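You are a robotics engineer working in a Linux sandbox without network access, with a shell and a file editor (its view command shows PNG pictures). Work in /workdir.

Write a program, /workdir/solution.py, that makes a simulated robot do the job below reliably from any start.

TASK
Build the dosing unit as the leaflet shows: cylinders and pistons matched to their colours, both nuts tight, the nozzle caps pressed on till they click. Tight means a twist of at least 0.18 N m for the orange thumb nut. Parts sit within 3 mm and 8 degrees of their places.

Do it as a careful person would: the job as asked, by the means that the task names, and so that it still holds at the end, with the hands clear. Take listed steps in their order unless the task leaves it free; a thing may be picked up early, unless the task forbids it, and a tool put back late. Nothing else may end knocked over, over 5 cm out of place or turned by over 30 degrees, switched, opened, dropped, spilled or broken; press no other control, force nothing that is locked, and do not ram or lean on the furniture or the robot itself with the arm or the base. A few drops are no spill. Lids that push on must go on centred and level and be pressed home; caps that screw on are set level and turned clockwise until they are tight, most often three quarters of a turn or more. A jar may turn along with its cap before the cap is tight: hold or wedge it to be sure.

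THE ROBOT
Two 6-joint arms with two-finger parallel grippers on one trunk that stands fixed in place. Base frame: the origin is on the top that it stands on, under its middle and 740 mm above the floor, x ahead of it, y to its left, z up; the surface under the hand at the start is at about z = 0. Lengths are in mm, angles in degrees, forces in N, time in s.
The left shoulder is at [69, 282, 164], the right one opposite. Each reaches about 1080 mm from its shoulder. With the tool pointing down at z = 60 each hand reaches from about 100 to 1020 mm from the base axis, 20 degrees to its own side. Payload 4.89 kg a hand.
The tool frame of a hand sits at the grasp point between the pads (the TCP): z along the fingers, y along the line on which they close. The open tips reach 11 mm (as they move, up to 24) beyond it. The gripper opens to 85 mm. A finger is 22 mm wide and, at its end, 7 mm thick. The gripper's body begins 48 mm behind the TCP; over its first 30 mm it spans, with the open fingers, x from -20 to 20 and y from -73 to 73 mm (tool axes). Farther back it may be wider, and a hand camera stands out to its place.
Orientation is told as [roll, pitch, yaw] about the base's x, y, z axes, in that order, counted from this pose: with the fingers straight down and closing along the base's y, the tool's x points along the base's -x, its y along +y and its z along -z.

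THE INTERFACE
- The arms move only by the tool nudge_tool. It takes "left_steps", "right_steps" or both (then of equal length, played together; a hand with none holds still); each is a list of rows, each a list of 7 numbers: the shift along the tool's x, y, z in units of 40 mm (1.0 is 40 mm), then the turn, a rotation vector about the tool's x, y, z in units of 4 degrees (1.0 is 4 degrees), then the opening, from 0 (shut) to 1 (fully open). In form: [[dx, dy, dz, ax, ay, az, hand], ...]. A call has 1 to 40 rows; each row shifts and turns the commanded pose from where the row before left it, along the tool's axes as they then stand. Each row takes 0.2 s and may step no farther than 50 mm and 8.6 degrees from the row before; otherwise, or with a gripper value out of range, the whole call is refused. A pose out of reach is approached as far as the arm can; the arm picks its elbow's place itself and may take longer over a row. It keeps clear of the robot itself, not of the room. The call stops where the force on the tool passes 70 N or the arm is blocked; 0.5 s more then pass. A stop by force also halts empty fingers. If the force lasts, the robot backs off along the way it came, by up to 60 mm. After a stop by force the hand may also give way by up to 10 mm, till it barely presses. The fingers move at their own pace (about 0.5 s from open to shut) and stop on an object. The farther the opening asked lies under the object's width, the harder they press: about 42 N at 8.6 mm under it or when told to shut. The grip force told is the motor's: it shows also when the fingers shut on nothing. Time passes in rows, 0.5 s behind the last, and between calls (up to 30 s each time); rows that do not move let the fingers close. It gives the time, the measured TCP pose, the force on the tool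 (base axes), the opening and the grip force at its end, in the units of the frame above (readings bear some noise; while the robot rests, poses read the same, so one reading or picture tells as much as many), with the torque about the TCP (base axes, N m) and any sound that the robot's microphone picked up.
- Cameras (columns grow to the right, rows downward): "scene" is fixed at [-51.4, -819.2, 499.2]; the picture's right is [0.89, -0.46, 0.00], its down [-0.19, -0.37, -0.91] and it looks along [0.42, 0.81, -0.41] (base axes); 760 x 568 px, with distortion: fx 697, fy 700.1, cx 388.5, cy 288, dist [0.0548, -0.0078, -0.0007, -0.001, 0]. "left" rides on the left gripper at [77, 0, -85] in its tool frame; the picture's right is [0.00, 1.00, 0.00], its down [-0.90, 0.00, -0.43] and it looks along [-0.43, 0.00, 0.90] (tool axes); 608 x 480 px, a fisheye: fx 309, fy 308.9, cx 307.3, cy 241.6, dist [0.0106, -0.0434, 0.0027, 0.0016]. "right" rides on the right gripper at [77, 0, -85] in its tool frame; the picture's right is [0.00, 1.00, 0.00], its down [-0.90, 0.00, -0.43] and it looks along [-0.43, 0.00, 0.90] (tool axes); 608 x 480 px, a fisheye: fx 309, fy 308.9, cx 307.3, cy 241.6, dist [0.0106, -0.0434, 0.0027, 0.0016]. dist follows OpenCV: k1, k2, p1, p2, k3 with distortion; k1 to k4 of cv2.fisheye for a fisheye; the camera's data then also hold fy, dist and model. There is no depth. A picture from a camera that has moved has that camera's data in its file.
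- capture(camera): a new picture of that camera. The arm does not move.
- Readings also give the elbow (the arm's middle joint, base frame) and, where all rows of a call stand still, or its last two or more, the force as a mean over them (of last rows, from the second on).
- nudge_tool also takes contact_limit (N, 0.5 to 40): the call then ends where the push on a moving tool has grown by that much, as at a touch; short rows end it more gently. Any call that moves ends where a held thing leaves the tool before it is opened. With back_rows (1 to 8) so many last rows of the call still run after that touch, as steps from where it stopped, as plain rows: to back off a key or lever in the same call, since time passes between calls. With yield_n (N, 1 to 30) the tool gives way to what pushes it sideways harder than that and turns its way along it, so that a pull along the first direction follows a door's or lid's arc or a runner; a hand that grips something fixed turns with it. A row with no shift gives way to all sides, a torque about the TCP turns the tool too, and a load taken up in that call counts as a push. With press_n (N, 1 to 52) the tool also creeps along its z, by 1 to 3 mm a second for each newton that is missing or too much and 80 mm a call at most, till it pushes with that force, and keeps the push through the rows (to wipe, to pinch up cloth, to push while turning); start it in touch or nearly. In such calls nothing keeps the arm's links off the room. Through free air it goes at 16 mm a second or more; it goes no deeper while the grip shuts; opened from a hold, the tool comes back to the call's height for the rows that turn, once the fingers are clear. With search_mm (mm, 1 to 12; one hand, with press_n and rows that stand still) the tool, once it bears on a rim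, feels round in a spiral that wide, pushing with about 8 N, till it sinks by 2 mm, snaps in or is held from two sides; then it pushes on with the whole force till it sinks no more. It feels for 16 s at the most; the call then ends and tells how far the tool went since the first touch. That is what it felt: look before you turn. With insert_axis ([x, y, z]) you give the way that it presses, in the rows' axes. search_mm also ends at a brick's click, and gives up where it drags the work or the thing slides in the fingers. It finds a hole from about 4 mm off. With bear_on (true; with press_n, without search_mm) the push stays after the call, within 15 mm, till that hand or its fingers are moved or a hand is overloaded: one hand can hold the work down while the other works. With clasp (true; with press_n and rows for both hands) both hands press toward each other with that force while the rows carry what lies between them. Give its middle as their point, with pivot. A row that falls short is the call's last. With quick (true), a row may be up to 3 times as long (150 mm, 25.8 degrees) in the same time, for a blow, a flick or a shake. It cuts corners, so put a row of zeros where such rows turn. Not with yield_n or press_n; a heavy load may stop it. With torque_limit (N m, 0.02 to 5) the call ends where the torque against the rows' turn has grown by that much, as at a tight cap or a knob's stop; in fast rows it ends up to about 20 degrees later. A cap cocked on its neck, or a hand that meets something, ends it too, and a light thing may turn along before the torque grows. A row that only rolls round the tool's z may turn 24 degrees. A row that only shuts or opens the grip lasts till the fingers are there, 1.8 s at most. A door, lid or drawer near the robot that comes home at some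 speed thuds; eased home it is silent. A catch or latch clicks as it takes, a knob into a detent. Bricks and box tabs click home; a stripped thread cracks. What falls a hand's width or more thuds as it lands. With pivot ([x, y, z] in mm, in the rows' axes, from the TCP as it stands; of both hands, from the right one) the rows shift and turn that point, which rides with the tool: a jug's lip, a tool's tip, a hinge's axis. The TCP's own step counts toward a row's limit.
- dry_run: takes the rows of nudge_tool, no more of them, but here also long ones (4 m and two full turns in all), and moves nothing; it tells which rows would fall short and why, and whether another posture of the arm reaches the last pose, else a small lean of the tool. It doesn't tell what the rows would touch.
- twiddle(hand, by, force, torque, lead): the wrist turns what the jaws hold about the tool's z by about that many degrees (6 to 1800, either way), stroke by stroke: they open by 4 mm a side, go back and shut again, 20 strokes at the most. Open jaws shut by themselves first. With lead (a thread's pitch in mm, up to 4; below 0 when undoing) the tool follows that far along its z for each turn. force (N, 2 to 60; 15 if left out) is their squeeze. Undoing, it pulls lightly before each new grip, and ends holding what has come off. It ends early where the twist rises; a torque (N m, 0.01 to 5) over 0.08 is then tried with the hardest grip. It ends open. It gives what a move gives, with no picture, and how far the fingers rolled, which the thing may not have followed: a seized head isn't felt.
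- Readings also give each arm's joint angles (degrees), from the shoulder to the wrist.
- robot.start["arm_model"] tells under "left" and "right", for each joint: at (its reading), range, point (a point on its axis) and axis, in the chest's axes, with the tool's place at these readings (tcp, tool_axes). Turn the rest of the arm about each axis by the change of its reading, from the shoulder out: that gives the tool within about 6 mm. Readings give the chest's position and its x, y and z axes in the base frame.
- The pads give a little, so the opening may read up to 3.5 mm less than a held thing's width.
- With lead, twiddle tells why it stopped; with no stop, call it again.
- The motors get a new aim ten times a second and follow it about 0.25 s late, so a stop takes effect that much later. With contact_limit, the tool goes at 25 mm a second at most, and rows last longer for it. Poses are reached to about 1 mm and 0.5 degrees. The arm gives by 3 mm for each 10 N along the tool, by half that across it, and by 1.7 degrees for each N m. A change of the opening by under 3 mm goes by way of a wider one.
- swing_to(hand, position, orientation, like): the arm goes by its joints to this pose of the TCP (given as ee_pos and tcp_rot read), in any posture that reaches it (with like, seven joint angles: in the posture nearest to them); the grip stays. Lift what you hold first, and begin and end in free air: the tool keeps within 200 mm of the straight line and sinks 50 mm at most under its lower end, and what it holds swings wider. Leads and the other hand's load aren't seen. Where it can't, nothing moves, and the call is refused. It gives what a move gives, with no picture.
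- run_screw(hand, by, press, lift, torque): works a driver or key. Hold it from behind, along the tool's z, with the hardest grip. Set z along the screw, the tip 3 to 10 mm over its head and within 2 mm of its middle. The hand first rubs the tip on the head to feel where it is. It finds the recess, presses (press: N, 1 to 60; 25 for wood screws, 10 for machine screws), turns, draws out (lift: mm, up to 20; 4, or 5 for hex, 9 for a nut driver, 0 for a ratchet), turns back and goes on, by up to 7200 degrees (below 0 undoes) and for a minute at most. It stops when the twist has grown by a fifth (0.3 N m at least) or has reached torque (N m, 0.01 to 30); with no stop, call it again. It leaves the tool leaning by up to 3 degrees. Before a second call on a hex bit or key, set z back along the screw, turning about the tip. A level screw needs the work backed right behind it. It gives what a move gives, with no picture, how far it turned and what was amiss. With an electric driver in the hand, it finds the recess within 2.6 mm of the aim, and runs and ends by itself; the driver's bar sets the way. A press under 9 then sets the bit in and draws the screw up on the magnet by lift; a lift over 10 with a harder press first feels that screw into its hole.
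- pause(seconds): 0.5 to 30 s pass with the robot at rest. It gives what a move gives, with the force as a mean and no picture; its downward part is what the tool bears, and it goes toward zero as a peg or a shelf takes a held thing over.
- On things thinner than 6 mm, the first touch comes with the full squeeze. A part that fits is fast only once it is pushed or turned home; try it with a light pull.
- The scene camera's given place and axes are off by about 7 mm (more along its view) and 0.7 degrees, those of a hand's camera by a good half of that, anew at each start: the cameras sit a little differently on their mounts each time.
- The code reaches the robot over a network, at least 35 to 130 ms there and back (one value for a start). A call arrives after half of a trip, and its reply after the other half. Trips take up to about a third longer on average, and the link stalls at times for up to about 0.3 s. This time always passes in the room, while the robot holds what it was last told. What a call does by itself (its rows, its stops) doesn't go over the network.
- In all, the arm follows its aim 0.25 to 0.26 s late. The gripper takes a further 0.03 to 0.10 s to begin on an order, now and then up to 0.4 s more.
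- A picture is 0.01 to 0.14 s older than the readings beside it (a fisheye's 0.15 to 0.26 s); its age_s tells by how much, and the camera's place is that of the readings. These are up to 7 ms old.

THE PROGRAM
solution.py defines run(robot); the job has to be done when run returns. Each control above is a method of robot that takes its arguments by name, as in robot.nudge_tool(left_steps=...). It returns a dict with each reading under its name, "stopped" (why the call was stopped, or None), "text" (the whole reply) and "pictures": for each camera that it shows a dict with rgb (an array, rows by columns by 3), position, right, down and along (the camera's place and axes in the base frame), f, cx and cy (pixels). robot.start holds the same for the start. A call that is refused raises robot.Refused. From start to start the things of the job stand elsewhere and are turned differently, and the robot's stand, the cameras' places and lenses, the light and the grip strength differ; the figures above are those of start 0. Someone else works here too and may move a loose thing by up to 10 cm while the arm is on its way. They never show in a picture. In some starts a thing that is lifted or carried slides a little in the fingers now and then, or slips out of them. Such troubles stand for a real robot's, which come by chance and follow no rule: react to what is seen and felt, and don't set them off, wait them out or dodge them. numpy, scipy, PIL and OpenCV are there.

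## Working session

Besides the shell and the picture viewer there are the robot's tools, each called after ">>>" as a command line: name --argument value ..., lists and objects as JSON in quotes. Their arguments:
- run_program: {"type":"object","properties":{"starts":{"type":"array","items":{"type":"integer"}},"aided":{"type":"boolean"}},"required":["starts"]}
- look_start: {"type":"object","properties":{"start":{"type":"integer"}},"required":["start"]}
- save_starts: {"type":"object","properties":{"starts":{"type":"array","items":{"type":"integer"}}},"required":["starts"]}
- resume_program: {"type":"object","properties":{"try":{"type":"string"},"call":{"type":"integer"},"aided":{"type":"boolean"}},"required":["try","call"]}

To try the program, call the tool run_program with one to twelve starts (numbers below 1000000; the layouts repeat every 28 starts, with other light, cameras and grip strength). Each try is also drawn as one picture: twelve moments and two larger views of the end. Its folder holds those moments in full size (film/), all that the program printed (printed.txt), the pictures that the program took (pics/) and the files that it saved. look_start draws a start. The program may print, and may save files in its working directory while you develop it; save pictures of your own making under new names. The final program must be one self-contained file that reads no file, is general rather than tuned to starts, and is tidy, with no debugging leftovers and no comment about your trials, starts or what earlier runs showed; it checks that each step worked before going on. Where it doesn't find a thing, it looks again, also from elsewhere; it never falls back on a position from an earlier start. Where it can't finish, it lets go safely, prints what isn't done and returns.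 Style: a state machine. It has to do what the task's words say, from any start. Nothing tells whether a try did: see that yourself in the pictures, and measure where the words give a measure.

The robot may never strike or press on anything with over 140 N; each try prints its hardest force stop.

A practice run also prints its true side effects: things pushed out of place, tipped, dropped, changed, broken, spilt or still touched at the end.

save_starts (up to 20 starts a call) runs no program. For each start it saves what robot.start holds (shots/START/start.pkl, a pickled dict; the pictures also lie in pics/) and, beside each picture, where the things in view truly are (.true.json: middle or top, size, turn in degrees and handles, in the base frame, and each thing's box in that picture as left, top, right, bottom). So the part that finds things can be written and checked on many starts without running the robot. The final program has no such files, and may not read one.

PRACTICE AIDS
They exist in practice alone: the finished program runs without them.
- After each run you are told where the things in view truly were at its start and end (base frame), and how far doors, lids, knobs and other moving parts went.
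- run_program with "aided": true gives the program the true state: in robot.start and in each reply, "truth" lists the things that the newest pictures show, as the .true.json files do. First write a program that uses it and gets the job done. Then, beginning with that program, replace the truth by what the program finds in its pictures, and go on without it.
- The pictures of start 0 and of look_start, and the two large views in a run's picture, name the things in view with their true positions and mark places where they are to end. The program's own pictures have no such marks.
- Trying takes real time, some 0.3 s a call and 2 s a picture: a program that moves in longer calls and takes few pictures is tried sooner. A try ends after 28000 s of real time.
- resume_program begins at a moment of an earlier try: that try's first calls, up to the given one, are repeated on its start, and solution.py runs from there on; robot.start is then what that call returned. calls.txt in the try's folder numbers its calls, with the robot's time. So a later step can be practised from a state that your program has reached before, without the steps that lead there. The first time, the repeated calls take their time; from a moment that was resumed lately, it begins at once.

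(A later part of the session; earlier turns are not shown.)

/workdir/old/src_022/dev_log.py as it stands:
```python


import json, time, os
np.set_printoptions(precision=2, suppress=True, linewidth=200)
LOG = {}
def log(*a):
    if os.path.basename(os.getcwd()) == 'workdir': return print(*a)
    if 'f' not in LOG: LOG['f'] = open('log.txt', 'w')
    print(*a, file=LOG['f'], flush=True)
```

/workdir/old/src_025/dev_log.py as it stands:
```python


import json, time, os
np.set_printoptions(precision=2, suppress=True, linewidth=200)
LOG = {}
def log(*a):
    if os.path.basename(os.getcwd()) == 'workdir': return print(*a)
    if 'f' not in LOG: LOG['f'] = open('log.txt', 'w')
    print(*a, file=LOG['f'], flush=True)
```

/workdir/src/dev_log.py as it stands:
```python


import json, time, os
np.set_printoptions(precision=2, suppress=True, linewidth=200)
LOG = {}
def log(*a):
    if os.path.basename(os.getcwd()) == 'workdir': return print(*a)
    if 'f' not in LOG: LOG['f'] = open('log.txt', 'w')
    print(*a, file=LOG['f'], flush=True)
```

>>> run_program --starts '[3094,3095,3097,3099,3102,3104,3105,3107]' --aided true

```text
start 3094: the program ran to its end; ended at 684 s after 342 calls; force stops 0; side effects: none; picture: runs/026_start3094/film.png
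truly, at the start (base frame, mm): red pump cylinder middle [458.0, 328.0, 28.0], turned -145.0 degrees; red piston middle [154.0, -78.0, 36.0], turned -76.0 degrees; filling nozzle middle [200.0, -113.0, 8.0], turned 170.0 degrees; green pump cylinder middle [472.0, 265.0, 28.0], turned -179.0 degrees; green piston middle [314.0, -165.0, 36.0], turned -97.0 degrees; filling nozzle middle [497.0, -200.0, 8.0], turned -148.0 degrees; yellow pump cylinder middle [332.0, 196.0, 28.0], turned 2.0 degrees; yellow piston middle [300.0, -251.0, 36.0], turned -84.0 degrees; filling nozzle middle [242.0, -36.0, 8.0], turned -4.0 degrees; black drive bar middle [268.0, 171.0, 16.0], turned -83.0 degrees; purple nozzle cap middle [442.0, 222.0, 8.0], turned 164.0 degrees; purple nozzle cap middle [306.0, -37.0, 8.0], turned 88.0 degrees; purple nozzle cap middle [147.0, -280.0, 8.0], turned -67.0 degrees; orange thumb nut middle [489.0, 57.0, 9.0], turned 101.0 degrees; orange thumb nut middle [194.0, 54.0, 9.0], turned 54.0 degrees; leaflet middle [636.0, 40.0, 133.0], turned -90.0 degrees
truly, at the end (base frame, mm): red pump cylinder middle [426.0, 94.0, 40.0], turned 170.0 degrees; red piston middle [426.0, 94.0, 58.0], turned -86.0 degrees; filling nozzle middle [200.0, -113.0, 8.0], turned 170.0 degrees; green pump cylinder middle [424.0, 41.0, 40.0], turned 108.0 degrees; green piston middle [424.0, 41.0, 58.0], turned -79.0 degrees; filling nozzle middle [497.0, -200.0, 8.0], turned -148.0 degrees; yellow pump cylinder middle [424.0, -14.0, 40.0], turned -28.0 degrees; yellow piston middle [424.0, -14.0, 58.0], turned -70.0 degrees; filling nozzle middle [242.0, -36.0, 8.0], turned -4.0 degrees; black drive bar middle [386.0, 56.0, 32.0], turned -95.0 degrees; purple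 nozzle cap middle [442.0, 222.0, 8.0], turned 164.0 degrees; purple nozzle cap middle [306.0, -37.0, 8.0], turned 88.0 degrees; purple nozzle cap middle [147.0, -280.0, 8.0], turned -67.0 degrees; orange thumb nut middle [489.0, 57.0, 9.0], turned 101.0 degrees; orange thumb nut middle [194.0, 54.0, 9.0], turned 54.0 degrees; blue rotor disc middle [397.0, -450.0, 4.0], turned 90.0 degrees
transfer: test drop
transfer: test drop
transfer: test drop
no grip was found for the drive bar
the drive bar was not found
Not done: drive bar, nut, nut, nozzle, nozzle, nozzle, cap, cap, cap

start 3095: the program ran to its end; ended at 798 s after 314 calls; force stops 0; side effects: none; picture: runs/026_start3095/film.png
truly, at the start (base frame, mm): red pump cylinder middle [273.0, 183.0, 28.0], turned -104.0 degrees; filling nozzle middle [178.0, -183.0, 8.0], turned -68.0 degrees; green pump cylinder middle [450.0, 17.0, 28.0], turned -114.0 degrees; green piston middle [252.0, -261.0, 36.0], turned -22.0 degrees; filling nozzle middle [136.0, 4.0, 8.0], turned 166.0 degrees; yellow pump cylinder middle [446.0, 206.0, 28.0], turned -170.0 degrees; yellow piston middle [375.0, 141.0, 36.0], turned -106.0 degrees; filling nozzle middle [224.0, -73.0, 8.0], turned 163.0 degrees; black drive bar middle [205.0, 112.0, 16.0], turned -88.0 degrees; purple nozzle cap middle [444.0, -30.0, 8.0], turned 146.0 degrees; purple nozzle cap middle [215.0, -391.0, 8.0], turned -45.0 degrees; purple nozzle cap middle [454.0, -115.0, 8.0], turned -96.0 degrees; orange thumb nut middle [449.0, 275.0, 9.0], turned -125.0 degrees; orange thumb nut middle [273.0, -86.0, 9.0], turned 166.0 degrees; leaflet middle [586.0, -10.0, 133.0], turned -90.0 degrees; grey parts block middle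 [347.0, -250.0, 14.0], turned -90.0 degrees
truly, at the end (base frame, mm): red pump cylinder middle [375.0, 44.0, 40.0], turned -119.0 degrees; red piston middle [340.0, 14.0, 38.0], turned 165.0 degrees; filling nozzle middle [178.0, -183.0, 8.0], turned -68.0 degrees; green pump cylinder middle [376.0, -10.0, 40.0], turned -129.0 degrees; green piston middle [376.0, -9.0, 58.0], turned -5.0 degrees; filling nozzle middle [136.0, 4.0, 8.0], turned 166.0 degrees; yellow pump cylinder middle [376.0, -64.0, 40.0], turned -88.0 degrees; yellow piston middle [375.0, -64.0, 58.0], turned -106.0 degrees; filling nozzle middle [224.0, -73.0, 8.0], turned 163.0 degrees; black drive bar middle [205.0, 112.0, 16.0], turned -88.0 degrees; purple nozzle cap middle [477.0, -104.0, 8.0], turned -55.0 degrees; purple nozzle cap middle [215.0, -391.0, 8.0], turned -45.0 degrees; purple nozzle cap middle [454.0, -115.0, 8.0], turned -96.0 degrees; orange thumb nut middle [449.0, 275.0, 9.0], turned -125.0 degrees; orange thumb nut middle [273.0, -86.0, 9.0], turned 166.0 degrees; steel rotor middle [437.0, -500.0, 19.0], turned 90.0 degrees
transfer: test drop
transfer: test drop
no grip was found for the red piston
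no grip was found for the red piston
no grip was found for the red piston
no grip was found for the red piston
no grip was found for the red piston
no grip was found for the red piston
no grip was found for the red piston
the red piston was not found
Not done: red piston, drive bar, nut, nut, nozzle, nozzle, nozzle, cap, cap, cap

start 3097: the program ran to its end; ended at 360 s after 169 calls; force stops 0; side effects: none; picture: runs/026_start3097/film.png
truly, at the start (base frame, mm): red pump cylinder middle [103.0, 5.0, 28.0], turned 15.0 degrees; red piston middle [420.0, -214.0, 36.0], turned -112.0 degrees; filling nozzle middle [220.0, -351.0, 8.0], turned 10.0 degrees; green pump cylinder middle [610.0, 179.0, 28.0], turned -58.0 degrees; green piston middle [219.0, -202.0, 36.0], turned 168.0 degrees; filling nozzle middle [124.0, -155.0, 8.0], turned -112.0 degrees; yellow pump cylinder middle [280.0, 80.0, 28.0], turned 60.0 degrees; yellow piston middle [504.0, -428.0, 36.0], turned 132.0 degrees; filling nozzle middle [167.0, -272.0, 8.0], turned 165.0 degrees; black drive bar middle [215.0, -45.0, 16.0], turned -87.0 degrees; purple nozzle cap middle [447.0, -286.0, 8.0], turned 66.0 degrees; purple nozzle cap middle [445.0, -158.0, 8.0], turned 21.0 degrees; purple nozzle cap middle [466.0, -359.0, 8.0], turned 70.0 degrees; orange thumb nut middle [445.0, -63.0, 9.0], turned -37.0 degrees; orange thumb nut middle [399.0, 66.0, 9.0], turned -23.0 degrees; leaflet middle [579.0, -98.0, 133.0], turned -90.0 degrees
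truly, at the end (base frame, mm): red pump cylinder middle [430.0, -67.0, 29.0], turned -116.0 degrees; red piston middle [420.0, -214.0, 36.0], turned -112.0 degrees; filling nozzle middle [220.0, -351.0, 8.0], turned 10.0 degrees; green pump cylinder middle [375.0, -111.0, 40.0], turned -58.0 degrees; green piston middle [219.0, -202.0, 36.0], turned 168.0 degrees; filling nozzle middle [124.0, -155.0, 8.0], turned -112.0 degrees; yellow pump cylinder middle [374.0, -164.0, 40.0], turned 60.0 degrees; yellow piston middle [504.0, -428.0, 36.0], turned 132.0 degrees; filling nozzle middle [167.0, -272.0, 8.0], turned 165.0 degrees; black drive bar middle [215.0, -45.0, 16.0], turned -87.0 degrees; purple nozzle cap middle [447.0, -286.0, 8.0], turned 66.0 degrees; purple nozzle cap middle [445.0, -158.0, 8.0], turned 21.0 degrees; purple nozzle cap middle [466.0, -359.0, 8.0], turned 70.0 degrees; orange thumb nut middle [470.0, -72.0, 9.0], turned 0.0 degrees; orange thumb nut middle [399.0, 66.0, 9.0], turned -23.0 degrees; worn roller middle [377.0, -520.0, 11.0], turned 90.0 degrees
transfer: test drop
the red cylinder was not found
Not done: red cylinder, yellow piston, green piston, red piston, drive bar, nut, nut, nozzle, nozzle, nozzle, cap, cap, cap

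start 3099: the program ran to its end; ended at 1514 s after 554 calls; force stops 0; side effects: none; picture: runs/026_start3099/film.png
truly, at the start (base frame, mm): red pump cylinder middle [458.0, 217.0, 28.0], turned -16.0 degrees; red piston middle [234.0, -302.0, 36.0], turned 106.0 degrees; filling nozzle middle [439.0, -359.0, 8.0], turned 48.0 degrees; green pump cylinder middle [517.0, 136.0, 28.0], turned 50.0 degrees; filling nozzle middle [220.0, -396.0, 8.0], turned 39.0 degrees; yellow pump cylinder middle [450.0, -99.0, 28.0], turned -89.0 degrees; yellow piston middle [443.0, -225.0, 36.0], turned 80.0 degrees; filling nozzle middle [244.0, -236.0, 8.0], turned -1.0 degrees; black drive bar middle [172.0, -92.0, 16.0], turned -88.0 degrees; purple nozzle cap middle [509.0, -431.0, 8.0], turned -35.0 degrees; purple nozzle cap middle [454.0, -277.0, 8.0], turned 108.0 degrees; purple nozzle cap middle [232.0, -146.0, 8.0], turned 21.0 degrees; orange thumb nut middle [386.0, 39.0, 9.0], turned -80.0 degrees; orange thumb nut middle [436.0, 1.0, 9.0], turned 111.0 degrees; leaflet middle [586.0, -160.0, 133.0], turned -90.0 degrees; grey parts block middle [347.0, -400.0, 14.0], turned -90.0 degrees
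truly, at the end (base frame, mm): red pump cylinder middle [375.0, -105.0, 40.0], turned -45.0 degrees; red piston middle [375.0, -106.0, 58.0], turned 121.0 degrees; filling nozzle middle [307.0, -160.0, 62.0], turned 25.0 degrees; green pump cylinder middle [375.0, -160.0, 40.0], turned 29.0 degrees; green piston middle [375.0, -160.0, 58.0], turned 167.0 degrees; filling nozzle middle [386.0, 475.0, 6.0], turned 90.0 degrees; yellow pump cylinder middle [375.0, -214.0, 40.0], turned -75.0 degrees; yellow piston middle [375.0, -213.0, 58.0], turned 79.0 degrees; filling nozzle middle [307.0, -106.0, 62.0], turned 49.0 degrees; black drive bar middle [375.0, -160.0, 91.0], turned -90.0 degrees; purple nozzle cap middle [509.0, -431.0, 8.0], turned -35.0 degrees; purple nozzle cap middle [454.0, -277.0, 8.0], turned 108.0 degrees; purple nozzle cap middle [232.0, -146.0, 8.0], turned 21.0 degrees; orange thumb nut middle [375.0, -258.0, 104.0], turned 78.0 degrees; orange thumb nut middle [375.0, -62.0, 104.0], turned 16.0 degrees; roller middle [417.0, -510.0, 11.0], turned 90.0 degrees
transfer: test drop
transfer: test drop
transfer: test drop
the nozzle is not where it was seen
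transfer: test drop
the nozzle is not where it was seen
the nozzle was not found
Not done: nozzle, cap, cap, cap

start 3102: the program ran to its end; ended at 2452 s after 507 calls; force stops 1, the hardest at 70 N; side effects: none; picture: runs/026_start3102/film.png
truly, at the start (base frame, mm): red pump cylinder middle [373.0, 59.0, 28.0], turned -169.0 degrees; red piston middle [470.0, -122.0, 36.0], turned 8.0 degrees; filling nozzle middle [162.0, -41.0, 8.0], turned -30.0 degrees; green pump cylinder middle [456.0, 128.0, 28.0], turned 149.0 degrees; green piston middle [502.0, -197.0, 36.0], turned -99.0 degrees; filling nozzle middle [576.0, -376.0, 8.0], turned -71.0 degrees; yellow pump cylinder middle [478.0, 50.0, 28.0], turned 82.0 degrees; yellow piston middle [482.0, -276.0, 36.0], turned -85.0 degrees; filling nozzle middle [544.0, -367.0, 8.0], turned -28.0 degrees; black drive bar middle [271.0, -50.0, 16.0], turned -74.0 degrees; purple nozzle cap middle [250.0, -239.0, 8.0], turned -54.0 degrees; purple nozzle cap middle [307.0, -392.0, 8.0], turned -88.0 degrees; purple nozzle cap middle [198.0, -203.0, 8.0], turned 137.0 degrees; orange thumb nut middle [525.0, 228.0, 9.0], turned -92.0 degrees; orange thumb nut middle [232.0, 152.0, 9.0], turned -91.0 degrees; leaflet middle [634.0, -99.0, 133.0], turned -90.0 degrees
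truly, at the end (base frame, mm): red pump cylinder middle [425.0, -56.0, 40.0], turned -177.0 degrees; red piston middle [425.0, -56.0, 58.0], turned 36.0 degrees; filling nozzle middle [162.0, -41.0, 8.0], turned -30.0 degrees; green pump cylinder middle [425.0, -110.0, 40.0], turned 114.0 degrees; green piston middle [425.0, -110.0, 58.0], turned 164.0 degrees; filling nozzle middle [576.0, -376.0, 8.0], turned -71.0 degrees; yellow pump cylinder middle [424.0, -164.0, 40.0], turned 66.0 degrees; yellow piston middle [424.0, -164.0, 58.0], turned 148.0 degrees; filling nozzle middle [544.0, -367.0, 8.0], turned -28.0 degrees; black drive bar middle [425.0, -111.0, 91.0], turned -90.0 degrees; purple nozzle cap middle [250.0, -239.0, 8.0], turned -54.0 degrees; purple nozzle cap middle [307.0, -392.0, 8.0], turned -88.0 degrees; purple nozzle cap middle [198.0, -203.0, 8.0], turned 137.0 degrees; orange thumb nut middle [425.0, -208.0, 104.0], turned 153.0 degrees; orange thumb nut middle [425.0, -11.0, 104.0], turned 104.0 degrees; worn roller middle [427.0, -520.0, 11.0], turned 90.0 degrees
transfer: test drop
the red cylinder is not where it was seen
transfer: test drop
the green piston is not where it was seen
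no grip was found for the green piston
no grip was found for the green piston
no grip was found for the green piston
transfer: test drop
approach: the right arm did not get through: stopped in row 18 (right hand): the force on the tool passed its limit at 70 N (the readings are from after the stop); the commanded pose is now the measured one
tighten: the nut did not get tight: it keeps turning
tighten: the nut did not get tight: it keeps turning
tighten: the nut did not get tight: it keeps turning
the nut was not found
Not done: nut, nozzle, nozzle, nozzle, cap, cap, cap

start 3104: the program ran to its end; ended at 414 s after 150 calls; force stops 0; side effects: none; picture: runs/026_start3104/film.png
truly, at the start (base frame, mm): red pump cylinder middle [501.0, -55.0, 28.0], turned -51.0 degrees; red piston middle [285.0, -173.0, 36.0], turned -105.0 degrees; filling nozzle middle [375.0, 133.0, 8.0], turned 76.0 degrees; green pump cylinder middle [473.0, 314.0, 28.0], turned 26.0 degrees; green piston middle [212.0, -16.0, 36.0], turned -55.0 degrees; filling nozzle middle [492.0, -173.0, 8.0], turned -83.0 degrees; yellow pump cylinder middle [420.0, 190.0, 28.0], turned 132.0 degrees; yellow piston middle [252.0, -268.0, 36.0], turned 95.0 degrees; filling nozzle middle [188.0, -84.0, 8.0], turned 128.0 degrees; black drive bar middle [267.0, 0.0, 16.0], turned -90.0 degrees; purple nozzle cap middle [112.0, -211.0, 8.0], turned -119.0 degrees; purple nozzle cap middle [493.0, -236.0, 8.0], turned 132.0 degrees; purple nozzle cap middle [306.0, -126.0, 8.0], turned 143.0 degrees; orange thumb nut middle [169.0, 99.0, 9.0], turned 21.0 degrees; orange thumb nut middle [213.0, 153.0, 9.0], turned 109.0 degrees; leaflet middle [636.0, -60.0, 133.0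], turned -90.0 degrees
truly, at the end (base frame, mm): red pump cylinder middle [425.0, -5.0, 40.0], turned -32.0 degrees; red piston middle [285.0, -173.0, 36.0], turned -105.0 degrees; filling nozzle middle [375.0, 133.0, 8.0], turned 76.0 degrees; green pump cylinder middle [425.0, -60.0, 40.0], turned -16.0 degrees; green piston middle [212.0, -16.0, 36.0], turned -55.0 degrees; filling nozzle middle [492.0, -173.0, 8.0], turned -83.0 degrees; yellow pump cylinder middle [472.0, -38.0, 15.0], turned 0.0 degrees; yellow piston middle [252.0, -268.0, 36.0], turned 95.0 degrees; filling nozzle middle [188.0, -84.0, 8.0], turned 128.0 degrees; black drive bar middle [267.0, 0.0, 16.0], turned -90.0 degrees; purple nozzle cap middle [112.0, -211.0, 8.0], turned -119.0 degrees; purple nozzle cap middle [493.0, -236.0, 8.0], turned 132.0 degrees; purple nozzle cap middle [306.0, -126.0, 8.0], turned 143.0 degrees; worn roller middle [427.0, -470.0, 11.0], turned 90.0 degrees; black thumb nut middle [327.0, -490.0, 9.0], turned 90.0 degrees; blue rotor disc middle [397.0, -550.0, 4.0], turned 90.0 degrees
transfer: test drop
no grip was found for the yellow cylinder
no grip was found for the yellow cylinder
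no grip was found for the yellow cylinder
no grip was found for the yellow cylinder
no grip was found for the yellow cylinder
no grip was found for the yellow cylinder
no grip was found for the yellow cylinder
no grip was found for the yellow cylinder
no grip was found for the yellow cylinder
Not done: yellow cylinder, yellow piston, green piston, red piston, drive bar, nut, nut, nozzle, nozzle, nozzle, cap, cap, cap

start 3105: the program ran to its end; ended at 555 s after 274 calls; force stops 0; side effects: none; picture: runs/026_start3105/film.png
truly, at the start (base frame, mm): red pump cylinder middle [480.0, 117.0, 28.0], turned 119.0 degrees; red piston middle [481.0, -226.0, 36.0], turned 25.0 degrees; filling nozzle middle [293.0, -85.0, 8.0], turned 107.0 degrees; green pump cylinder middle [430.0, 213.0, 28.0], turned 155.0 degrees; green piston middle [485.0, -95.0, 36.0], turned 82.0 degrees; filling nozzle middle [322.0, 23.0, 8.0], turned 12.0 degrees; yellow pump cylinder middle [476.0, -30.0, 28.0], turned -4.0 degrees; yellow piston middle [243.0, -154.0, 36.0], turned -134.0 degrees; filling nozzle middle [370.0, -84.0, 8.0], turned -79.0 degrees; black drive bar middle [236.0, 61.0, 16.0], turned -105.0 degrees; purple nozzle cap middle [406.0, 269.0, 8.0], turned 87.0 degrees; purple nozzle cap middle [325.0, -233.0, 8.0], turned -19.0 degrees; purple nozzle cap middle [319.0, -269.0, 8.0], turned -81.0 degrees; orange thumb nut middle [503.0, 373.0, 9.0], turned 19.0 degrees; orange thumb nut middle [438.0, 334.0, 9.0], turned 89.0 degrees; leaflet middle [619.0, 3.0, 133.0], turned -90.0 degrees
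truly, at the end (base frame, mm): red pump cylinder middle [426.0, 94.0, 40.0], turned 89.0 degrees; red piston middle [426.0, 94.0, 58.0], turned 55.0 degrees; filling nozzle middle [293.0, -85.0, 8.0], turned 107.0 degrees; green pump cylinder middle [425.0, 39.0, 40.0], turned 61.0 degrees; green piston middle [425.0, 40.0, 58.0], turned 98.0 degrees; filling nozzle middle [322.0, 23.0, 8.0], turned 12.0 degrees; yellow pump cylinder middle [425.0, -14.0, 40.0], turned -32.0 degrees; yellow piston middle [425.0, -15.0, 58.0], turned -136.0 degrees; filling nozzle middle [370.0, -84.0, 8.0], turned -79.0 degrees; black drive bar middle [366.0, 38.0, 70.0], turned -103.0 degrees; purple nozzle cap middle [403.0, 269.0, 8.0], turned 86.0 degrees; purple nozzle cap middle [325.0, -233.0, 8.0], turned -19.0 degrees; purple nozzle cap middle [319.0, -269.0, 8.0], turned -81.0 degrees; orange thumb nut middle [503.0, 373.0, 9.0], turned 19.0 degrees; orange thumb nut middle [438.0, 334.0, 9.0], turned 89.0 degrees; blue rotor disc middle [397.0, -450.0, 4.0], turned 90.0 degrees
transfer: test drop
transfer: the left arm did not get through: stopped in row 9 (left hand): the held thing left the tool; the commanded pose is now the measured one
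transfer: the left arm was stopped on its way up: stopped in row 7 (left hand): the held thing left the tool; the commanded pose is now the measured one
transfer: test drop
the drive bar was not found
Not done: drive bar, nut, nut, nozzle, nozzle, nozzle, cap, cap, cap

start 3107: the program ran to its end; ended at 750 s after 380 calls; force stops 0; side effects: none; picture: runs/026_start3107/film.png
truly, at the start (base frame, mm): red pump cylinder middle [285.0, 116.0, 28.0], turned 128.0 degrees; red piston middle [236.0, -313.0, 36.0], turned -18.0 degrees; filling nozzle middle [201.0, -432.0, 8.0], turned -137.0 degrees; green pump cylinder middle [272.0, -44.0, 28.0], turned -78.0 degrees; green piston middle [265.0, -188.0, 36.0], turned -133.0 degrees; filling nozzle middle [447.0, -405.0, 8.0], turned 16.0 degrees; yellow pump cylinder middle [97.0, -21.0, 28.0], turned -130.0 degrees; yellow piston middle [133.0, -141.0, 36.0], turned 67.0 degrees; filling nozzle middle [94.0, -251.0, 8.0], turned -110.0 degrees; black drive bar middle [212.0, -50.0, 16.0], turned -90.0 degrees; purple nozzle cap middle [117.0, 32.0, 8.0], turned 106.0 degrees; purple nozzle cap middle [193.0, -322.0, 8.0], turned 37.0 degrees; purple nozzle cap middle [159.0, -68.0, 8.0], turned 60.0 degrees; orange thumb nut middle [230.0, 137.0, 9.0], turned -160.0 degrees; orange thumb nut middle [381.0, 46.0, 9.0], turned -8.0 degrees; leaflet middle [568.0, -144.0, 133.0], turned -92.0 degrees
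truly, at the end (base frame, mm): red pump cylinder middle [374.0, -56.0, 40.0], turned 114.0 degrees; red piston middle [374.0, -56.0, 58.0], turned 14.0 degrees; filling nozzle middle [201.0, -432.0, 8.0], turned -137.0 degrees; green pump cylinder middle [374.0, -110.0, 40.0], turned -106.0 degrees; green piston middle [374.0, -109.0, 58.0], turned -134.0 degrees; filling nozzle middle [447.0, -405.0, 8.0], turned 16.0 degrees; yellow pump cylinder middle [375.0, -163.0, 40.0], turned 115.0 degrees; yellow piston middle [375.0, -163.0, 58.0], turned 41.0 degrees; filling nozzle middle [94.0, -251.0, 8.0], turned -110.0 degrees; black drive bar middle [342.0, -97.0, 41.0], turned -99.0 degrees; purple nozzle cap middle [117.0, 32.0, 8.0], turned 106.0 degrees; purple nozzle cap middle [193.0, -322.0, 8.0], turned 37.0 degrees; purple nozzle cap middle [159.0, -68.0, 8.0], turned 60.0 degrees; orange thumb nut middle [230.0, 137.0, 9.0], turned -160.0 degrees; orange thumb nut middle [381.0, 46.0, 9.0], turned -8.0 degrees; worn roller middle [377.0, -520.0, 11.0], turned 90.0 degrees
transfer: test drop
insert: the green cylinder met something above its place
insert: the red cylinder met something above its place
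insert: the red cylinder met something above its place
transfer: test drop
transfer: test drop
the drive bar was not found
Not done: drive bar, nut, nut, nozzle, nozzle, nozzle, cap, cap, cap
```

```bash
cd /workdir; ls; ls src runs; wc -l src/*.py; cat build.py
```

```text
S.py
bases.pkl
build.py
cal007.npy
cal007_0.npy
cal007_10.npy
cal007_m1.npy
cal007_m2.npy
cal_new.pkl
dv.py
ed.py
fake.py
fake2.py
geo.py
lay.py
lib0.py
old
pics
runs
runsum.sh
shots
solution.py
src
start0
t7.py
t_a.py
t_b.py
t_c.py
t_c2.py
t_c3.py
t_cal.py
t_cal2.py
t_cal3.py
t_d.py
t_e1.py
t_e10.py
t_e11.py
t_e12.py
t_e13.py
t_e2.py
t_e3.py
t_e4.py
t_e5.py
t_e6.py
t_e7.py
t_e8.py
t_e9.py
t_f.py
t_g0.py
t_g1.py
t_g2.py
t_g3.py
t_h.py
t_h2.py
t_i.py
t_i2.py
t_i3.py
t_j.py
t_k.py
t_k2.py
t_m.py
t_mc.py
t_mem.py
t_n.py
t_n2.py
t_p.py
t_q.py
t_q2.py
t_q2b.py
t_q3.py
t_q4.py
t_q5.py
t_q6.py
t_r.py
t_s.py
t_t.py
t_v.py
t_w.py
t_w2.py
t_z.py
t_z2.py
util.py
v
x.py
y.py
runs:
003_start2
004_start0
005_start0
007_start0
008_start0
009_start0
010_start0
011_start0
012_start2802
012_start2805
012_start2808
012_start2813
012_start2825
012_start2827
013_start2800
013_start2801
013_start2803
014_start2803
015_start2801
015_start2802
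015_start2804
015_start2805
015_start2806
015_start2807
015_start2808
015_start2809
015_start2810
015_start2811
015_start2812
015_start2813
016_start2813
017_start2814
017_start2815
017_start2816
017_start2817
017_start2818
017_start2819
017_start2820
017_start2821
017_start2822
017_start2823
017_start2824
017_start2826
018_start2802
018_start2803
018_start2805
018_start2807
018_start2809
018_start2810
018_start2812
018_start2813
018_start2818
018_start2820
018_start2825
018_start2827
019_start2812
020_start2812
021_start2805
021_start2809
021_start2810
021_start2812
021_start2818
021_start2820
022_start2805
022_start2820
022_start2833
024_start3052
025_start3080
025_start3081
025_start3082
025_start3083
025_start3084
025_start3086
025_start3087
025_start3088
025_start3091
025_start3103
026_start3094
026_start3095
026_start3097
026_start3099
026_start3102
026_start3104
026_start3105
026_start3107

src:
dev_band.py
dev_drop.py
dev_job.py
dev_log.py
dev_probe.py
dev_probe2.py
dev_probe3.py
dev_survey.py
m0_geometry.py
m1_camera.py
m2_edges.py
m3_shapes.py
m4_finding.py
m5_world.py
m6_arm.py
m7_planning.py
m8_job.py
    27 src/dev_band.py
    22 src/dev_drop.py
    49 src/dev_job.py
     9 src/dev_log.py
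    33 src/dev_probe.py
    31 src/dev_probe2.py
    14 src/dev_probe3.py
    65 src/dev_survey.py
   189 src/m0_geometry.py
   116 src/m1_camera.py
   150 src/m2_edges.py
   248 src/m3_shapes.py
   342 src/m4_finding.py
   173 src/m5_world.py
   136 src/m6_arm.py
   291 src/m7_planning.py
   430 src/m8_job.py
  2325 total
import sys,glob,re
mods=sorted(glob.glob('src/m*.py'))
def text(extra=(),dev=True):
    s=''.join(open(f).read() for f in mods+list(extra))
    if not dev: s=''.join(l for l in s.splitlines(True) if '# DEV' not in l)
    return s
if __name__=='__main__':
    a=sys.argv[1:]
    if a and a[0]=='final': open('solution.py','w').write(text(dev=False))
    elif a and a[0]=='lib': open('S.py','w').write(text(['src/dev_log.py']))
    else: open('solution.py','w').write(text(['src/dev_log.py']+a))
```

```bash
cd /workdir; cat src/m8_job.py
```

```text
# ---------------------------------------------------------------- the job

OUTLOOKS = [((330, -370, 330), 0), ((470, -340, 330), 0), ((470, -110, 330), 0), ((290, -90, 330), 0),
            ((210, -150, 330), -120)]  # of the right hand: place and yaw
RING_LOOKS = [((0, 0, 240), -90, 0), ((0, 0, 150), -90, 0), ((-10, 0, 140), 0, 0), ((0, 0, 150), 90, 0),
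              ((-80, 0, 190), 0, 30), ((-80, 0, 330), 0, 0)]  # from the middle ring: place, yaw and tilt
SECOND_LOOKS = [np.array(shift) for shift in ((0.0, 0, 0), (-35, 30, 10), (25, -35, 20))]
NUDGES = [(0, 0), (0, 0), (2.5, 0), (-2.5, 0), (0, 2), (0, -2), (4.5, 0), (-4.5, 0)]  # along the pads and across them
MOST_TRIES, MOST_DARING = 10, 3.0
NUT_TWIST, THREAD_PITCH = 0.3, 1.0


def mirrored(side, frame):
    return MIRROR[side] @ frame @ MIRROR[side]


def centred(grip, hold):
    """A part's frame in the tool's, once the closing fingers have drawn it square between them."""
    square = rotation(np.degrees(np.cross(grip[:3, :3] @ hold.axes[:, 1], Y))) @ grip[:3, :3]
    return pose(carry(grip, hold.point) * [1, 0, 1] - square @ hold.point, square)


def probing(travel):
    """Depths for a way down that is slow at its start and its end."""
    depths = [0.0]
    while depths[-1] < travel:
        depths.append(min(travel, depths[-1] + (3 if 10 < depths[-1] < travel - 7 else 1.2)))
    return depths[1:] + [travel]


class Job:
    """The state machine: each state is a method that gives the next state, and the last gives None."""

    def __init__(self, robot):
        readings = dict(robot.start)
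        self.arms = {side: Arm(robot, side, readings) for side in SIDES}
        self.world = self.plan = None
        self.grip = None  # the frame of the held part in the tool's
        self.source = None  # where the held part was taken from
        self.hunches = []  # (part, place): where a missing part was last seen, or half seen
        self.examined = []  # places that have had a close look
        self.tours = collections.Counter()  # how often the table was searched for each shape

    def run(self):
        ways_out = {self.survey: self.finish, self.recover: self.finish, self.let_go: self.finish, self.finish: None}
        state = self.survey
        while state:
            try:
                state = state()
            except (Setback, ValueError, IndexError) as setback:  # the latter two come of pictures that make no sense
                print(f'{state.__name__}: {setback}')
                state = ways_out.get(state, self.recover)

    # ------------------------------------------------------------ what several states share

    @property
    def arm(self):
        return self.arms[self.plan.side]

    @property
    def part(self):
        return self.plan.part

    @property
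    def step(self):
        """The parts that are left of the leaflet's present step; but first those that have to make room for it."""
        loose = self.world.loose
        in_the_way = [part for part in loose if part.cramped and part.tries < MOST_TRIES // 2]
        return in_the_way or [part for part in loose if part.shape is loose[0].shape]

    @property
    def live_hunches(self):
        """The hunches that may lead to a missing part of the present step."""
        kinds = [(part.shape, part.colour) for part in self.step if part.frame is None]
        return [hunch for hunch in self.hunches if (hunch[0].shape, hunch[0].colour) in kinds]

    @property
    def pick_pose(self):
        return grip_pose(self.part.frame @ self.plan.turn, self.plan.hold)

    @property
    def height(self):
        """How far the held part is above its target."""
        return (self.arm.tool @ self.grip)[2, 3] - self.plan.target.frame[2, 3]

    @property
    def holding(self):
        return self.grip is not None and self.arm.opening == 0 and abs(self.arm.gap - self.plan.hold.width) < 3

    @property
    def bound_for_seat(self):
        return norm(self.plan.target.frame[:3, 3] - self.part.seat[:3, 3]) < 1

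    def room(self, arm, without=None):
        other = self.arms[SIDES[arm.side]]
        return Room(arm.side, self.world.solids(without), solve_joints(other.side, other.tool, slack=180))

    def travel(self, arm, goal, load=None):
        """Takes an arm to a tool pose, clear of all that is known; tells whether there was a way."""
        spheres = None if load is None else carry_spheres(self.grip, load.shape.spheres)
        stations = self.room(arm, load).route(arm.aim, goal, max(arm.gap, arm.opening * FULL_GAP), spheres)
        if stations:
            arm.sweep(stations)
        return bool(stations)

    def make_way(self, side, park=PARKS[0]):
        """Parks the arm that is not on this side."""
        other = self.arms[SIDES[side]]
        goal = tool_pose(other.side, park)
        if apart(other.tool, goal)[0] > 10 and not self.travel(other, goal):
            raise Setback(f'the {other.side} arm has no free way to its resting place')

    def look_from(self, side, goals):
        """A list with the view from the first of some tool poses that an arm can get to; empty if there is none."""
        arm, room = self.arms[side], Room(side, self.world.solids(), PARKS[0])
        for goal in goals:
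            if room.clearance(goal, FULL_GAP) > 10:
                self.make_way(side)
                arm.opening = 1.0
                if self.travel(arm, goal):
                    return [arm.look()]
        return []

    def look_round(self, place):
        """Close views of a place from a few sides."""
        views, point = [], place + 10 * Z
        for side in sorted(SIDES, key=lambda side: arm_distance(side, place)):
            for yaw in (-90, 90, 0, 135, -135):
                goals = [pointing_down(place * [1, 1, 0] + ahead * heading(yaw) + Z * height, yaw)
                         for height in (130, 200, 280) for ahead in (45, -10, -70)]
                if len(views) < 3:
                    views += self.look_from(side, [goal for goal in goals
                                                   if not self.world.screens.hide(point, (goal @ CAMERA_MOUNT)[:3, 3])])
        return views

    def hover(self):
        """Brings the hand over the place where it is to grip."""
        self.make_way(self.plan.side, self.plan.park)
        self.arm.opening = self.plan.pick_gap / FULL_GAP
        if not self.travel(self.arm, shifted(self.pick_pose, Z * HOVER)):
            raise Setback(f'the {self.arm.side} arm has no free way to the {self.part}')

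    def check_hold(self):
        """Makes sure that the part is still held, and notes how far it has slid between the fingers.

        One picture tells that well only if the part has hung the same way up since it was gripped.
        """
        if not self.holding:
            raise Setback(f'the {self.part} has slipped out of the fingers')
        view = self.arm.look()
        frame = view.tool @ self.grip
        first_down = -frame[:3, :3] @ self.source[2, :3]
        ways = unit(np.linspace(first_down, -Z, 1 + int(angle_between(first_down, -Z) / 18)))
        slide = sight_slide(self.part, frame, ways, view, self.world.known(self.part))
        if slide is not None:
            self.grip = inverse(view.tool) @ shifted(frame, slide)
            if len(ways) > 1 and self.bound_for_seat and len(self.part.failures) < 2:
                raise Setback(f'the {self.part} has shifted in the fingers')

    def take_stock(self, views, wanted, enough=CLEAR_MATCH):
        """Gives a frame to each of some missing parts that the views show, and notes what they only hint at."""
        world, leads = self.world, {}
        for part in sorted(wanted, key=lambda part: part.shape is NOZZLE):
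            kind = part.shape, part.colour
            if kind not in leads:
                leads[kind] = search_bar(views, world) if part.shape is BAR else search(*kind, views, world)
            taken = Solids(TRUNK + [solid for other in world.parts for solid in other.solids])
            for mark, frame in leads[kind]:
                key = carry(frame, Z * part.shape.key_height)
                if taken.distances(key[None]).min() < 0.6 * part.shape.radius:
                    continue
                log('   lead', part, round(mark, 2), key, frame[:3, 2])  # DEV
                if mark > enough:
                    world.put(part, frame)
                    part.doubtful = mark < CLEAR_MATCH
                    break
                known = self.examined + [place for _, place in self.hunches]
                if mark > FAINT_MATCH and all(norm(key - place) > 40 for place in known):
                    self.hunches.append((part, key))

    def lose(self, part, place):
        part.frame = None
        self.hunches.insert(0, (part, place * [1, 1, 0] + Z * self.world.floor_at(place)))

    def judge_seat(self, part, views):
        """Notes whether the views show a part home in its seat, or part of the way in."""
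        height = sight_in_seat(part, views, self.world)
        if height is not None:
            part.frame = shifted(part.seat, Z * max(0, height))
            part.seated = height < 2.5 and (part.fast or part.shape not in (NUT, CAP))
            if part.seated:
                self.world.fix(part.solids)
        return height is not None

    # ------------------------------------------------------------ the states

    def survey(self):
        """Looks the table over with both hands, finds the base and calibrates the cameras on its rings."""
        for arm in self.arms.values():
            arm.rise(400 - arm.tool[2, 3])
            arm.swing(tool_pose(arm.side, PARKS[0]))
        views = []
        for arm in self.arms.values():
            own, found = [], None
            for shift in SECOND_LOOKS:
                own += [arm.look_from(mirrored(arm.side, pointing_down(place + shift, yaw))) for place, yaw in OUTLOOKS]
                rings = [numbers for numbers, _ in filter(None, map(find_rings, own))]
                if rings:
                    centre = pose(np.median(rings, axis=0)[:3])
                    for place, yaw, tilt in RING_LOOKS:
                        look = pose(place + shift / 3, rotation(Z * yaw) @ rotation(-Y * tilt) @ TOOL_DOWN)
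                        own.append(arm.look_from(centre @ mirrored(arm.side, look)))
                    found = calibrate(arm.eye, own)
                if found:
                    break
            arm.swing(tool_pose(arm.side, PARKS[0]))
            if not found:
                raise Setback('the base with its three rings was not found')
            views += own
        for view in views:
            view.update()
        world = self.world = World(found[0], views)
        world.parts = parts_of_unit(*found)
        self.take_stock(views, world.parts)
        for part in world.parts:
            if part.shape is BAR and part.frame is not None and part.frame[2, 3] > BAR_REST / 2:
                world.fix(rest_solids(part.frame))
        world.add_strangers()
        for part, place in list(self.hunches):
            if part.frame is None and world.is_cramped(place):
                self.take_stock(self.look_round(place), [part])
        for part in world.parts:
            part.cramped = part.frame is not None and world.is_cramped(part.key)
        return self.choose

    def choose(self):
        """Picks a part of the leaflet's present step, and plans how to move it."""
        self.plan = None
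        if not self.step or any(part.tries >= MOST_TRIES for part in self.step):
            return self.finish
        known = [part for part in self.step if part.frame is not None]
        if self.live_hunches or (not known and self.tours[self.step[0].shape] < len(SECOND_LOOKS)):
            return self.find
        if not known:
            print(f'the {self.step[0]} was not found')
            return self.finish
        self.plan = make_plan(self.world, known)
        if self.plan is None:
            print(f'no grip was found for the {known[0]}')
            part = known[0]
            part.tries, part.daring, part.bumps = part.tries + 1, min(part.daring + 1, MOST_DARING), []
            self.lose(part, part.key)
            return self.choose
        self.part.tries += 1
        return self.approach

    def find(self):
        """Looks for the step's missing parts: closely where there is a hunch, else all over the table."""
        wanted = [part for part in self.step if part.frame is None]
        if self.live_hunches:
            hunch = self.live_hunches[0]
            self.hunches = [other for other in self.hunches if other is not hunch]
            self.examined.append(hunch[1])
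            views = self.look_round(hunch[1])
        else:
            shift = SECOND_LOOKS[-1 - self.tours[wanted[0].shape] % len(SECOND_LOOKS)]
            self.tours[wanted[0].shape] += 1
            self.examined = []
            views = [view for side in SIDES for place, yaw in OUTLOOKS
                     for view in self.look_from(side, [mirrored(side, pointing_down(place + shift, yaw))])]
        for part in wanted:
            near = witnesses(views, carry(part.seat, Z * part.shape.length), self.world.screens, most=3)
            if part.near_seat and near:
                self.judge_seat(part, near)
        last_resort = len(views) <= 3 and self.tours[wanted[0].shape] > 0
        wanted = [part for part in wanted if part.frame is None]
        self.take_stock(views, wanted, GOOD_MATCH if last_resort else CLEAR_MATCH)
        return self.choose

    def approach(self):
        """Brings the hand over the part, and makes sure that it lies as it was thought to."""
        arm, part, plan, planned = self.arm, self.part, self.plan, self.pick_pose
        self.hover()
        if norm(part.frame[:2, 3] - part.seat[:2, 3]) < 1:
            return self.grasp
        views = witnesses([arm.look()], part.summit, self.world.screens)
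        if not views:
            views = witnesses(self.look_round(part.key), part.summit, self.world.screens)
            self.hover()
        if views and not recheck(part, views, self.world):
            print(f'the {part} is not where it was seen')
            self.lose(part, part.key)
            self.take_stock(views, [part], SURE_MATCH)
            return self.choose
        shift, turn = apart(planned, self.pick_pose)
        if turn > 15 or shift > 15 or self.room(arm, part).shaft(self.pick_pose, plan.pick_gap) < LEAST_CLEARANCE / 2:
            return self.choose
        return self.grasp

    def grasp(self):
        """Lowers the fingers round the part and shuts them."""
        arm, part, plan, goal = self.arm, self.part, self.plan, self.pick_pose
        above = shifted(goal, Z * (HOVER - 15))
        arm.line_to(above)
        arm.settle(above, 1.2)
        if arm.feel_down(np.linspace(0, HOVER - 15, 10)[1:], 5) and arm.tool[2, 3] > goal[2, 3] + 2:
            tips = [pose((0, side * (arm.gap / 2 + 3.5), finger_reach(arm.gap))) for side in (1, -1)]
            part.bumps += [box(arm.tool @ tip, (-8, -3, -3), (8, 3, 3)) for tip in tips]
            raise Setback(f'the fingers met something on their way down to the {part}')
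        arm.settle(goal, 1.3)
        arm.open_to(0)
        if abs(arm.gap - plan.hold.width) > 3:
            raise Setback(f'the fingers shut to {arm.gap:.0f} mm instead of holding the {part}')
        self.grip = centred(inverse(arm.tool) @ part.frame @ plan.turn, plan.hold)
        self.source, part.fast = arm.tool @ self.grip, False
        arm.look()  # DEV
        return self.insert if norm(self.source[:2, 3] - plan.target.frame[:2, 3]) < 3 else self.transfer

    def transfer(self):
        """Carries the part over its target."""
        arm, target = self.arm, self.plan.target
        arm.rise(HOVER)
        over = shifted(target.frame, Z * (target.mouth + 25 - target.frame[2, 3])) @ inverse(self.grip)
        if not self.travel(arm, over, self.part):
            raise Setback(f'there is no free way to carry the {self.part}')
        self.check_hold()
        return self.insert

    def insert(self):
        """Lowers the part into its place; where it meets a rim, tries again a little to the side."""
        arm, part, plan, target = self.arm, self.part, self.plan, self.plan.target
        entry = target.mouth + 3 - target.frame[2, 3]
        enough = plan.lift + (SEATS[part.shape].play if self.bound_for_seat else 2.5)
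        part.near_seat |= self.bound_for_seat
        above = self.height > entry
        if above and arm.feel_down(np.linspace(0, self.height - entry, 7)[1:], 5):
            if self.bound_for_seat:
                raise Setback(f'the {part} met something above its place')
            return self.release
        for number, (along, aside) in enumerate(NUDGES):
            if number or above:
                nudge = aside * arm.tool[:3, 1] + along * np.cross(arm.tool[:3, 1], Z)
                over = shifted(target.frame, nudge * [1, 1, 0] + Z * entry)
                arm.settle(over @ inverse(self.grip), 0.9, self.grip[:3, 3])
            pressed = arm.feel_down(probing(self.height - (plan.lift or -6)), target.push)
            log('insert', part, 'nudge', along, aside, 'height', round(self.height, 1), 'lift', plan.lift, 'off', (arm.tool @ self.grip)[:2, 3] - target.frame[:2, 3], arm.heard)  # DEV
            snapped = 'snap' in arm.heard
            part.fast = part.shape is CAP and (snapped or (pressed and not above))  # a cap that is home clicks no more
            if not self.holding or not (snapped or self.height < enough):
                self.check_hold()
            if snapped or self.height < enough or not self.bound_for_seat:
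                return self.tighten if self.bound_for_seat and part.shape is NUT else self.release
            arm.rise(entry - self.height)
        raise Setback(f'the {part} does not go into its place')

    def tighten(self):
        """Runs the nut down its stud till the twist rises."""
        arm, home = self.arm, self.plan.target.frame @ inverse(self.grip)
        for _ in range(6):
            stopped = arm.call('twiddle', hand=arm.side, by=1800, force=15, torque=NUT_TWIST, lead=THREAD_PITCH)
            arm.opening = arm.gap / FULL_GAP
            if stopped:
                break
            arm.line_to(pose(home[:3, 3] + Z * max(1.5, self.height), arm.tool[:3, :3]))
        if not stopped or 'torque asked' not in stopped:
            raise Setback(f'the nut did not get tight: {stopped or "it keeps turning"}')
        self.part.fast = True
        return self.release

    def release(self):
        """Lets go, draws back and looks whether the part stays where it belongs."""
        arm, part, plan = self.arm, self.part, self.plan
        arm.open_to(plan.place_gap)
        self.grip, part.frame, part.bumps, part.daring = None, plan.target.frame, [], 0.0
        part.cramped &= self.world.is_cramped(part.key)
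        arm.rise(HOVER)
        view = arm.look()
        if not self.bound_for_seat:
            if not recheck(part, [view], self.world):
                self.lose(part, part.key)
                self.take_stock([view], [part], SURE_MATCH)
        elif not self.judge_seat(part, [view]) or not part.seated:
            place = part.key
            if not self.judge_seat(part, self.look_round(place)):
                print(f'the {part} did not stay in its place')
                self.lose(part, place)
        return self.choose

    def recover(self):
        """After a setback: takes a part that is still held back to where it came from."""
        if self.plan is None:
            self.step[0].tries += 2
            return self.choose
        plan = self.plan
        self.arm.look()  # DEV
        self.part.failures.append((plan.side, self.arm.tool))
        if self.holding and norm(self.source[:2, 3] - plan.target.frame[:2, 3]) > 3:
            back = Target(self.source, self.source[2, 3], 0, 4)
            self.plan = plan._replace(target=back, lift=0, place_gap=plan.pick_gap)
            return self.transfer
        return self.let_go

    def let_go(self):
        """Opens the hand, draws it back, and notes that the part has to be looked for."""
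        arm, part = self.arm, self.part
        place = part.key if self.grip is None and part.frame is not None else arm.tool[:3, 3]
        if self.holding:
            arm.feel_down(np.arange(4, arm.tool[2, 3], 4.0), 4)
        arm.open_to(self.plan.pick_gap)
        self.grip = None
        self.lose(part, place)
        arm.rise(HOVER)
        return self.choose

    def finish(self):
        """Takes both hands away and tells what is not done."""
        for side in SIDES if self.world else ():
            try:
                self.make_way(side)
            except Setback as setback:
                print(setback)
        left = [str(part) for part in self.world.loose] if self.world else ['all parts']
        print('Not done: ' + ', '.join(left) if left else 'The dosing unit is built.')
        return None


def run(robot):
    Job(robot).run()
```

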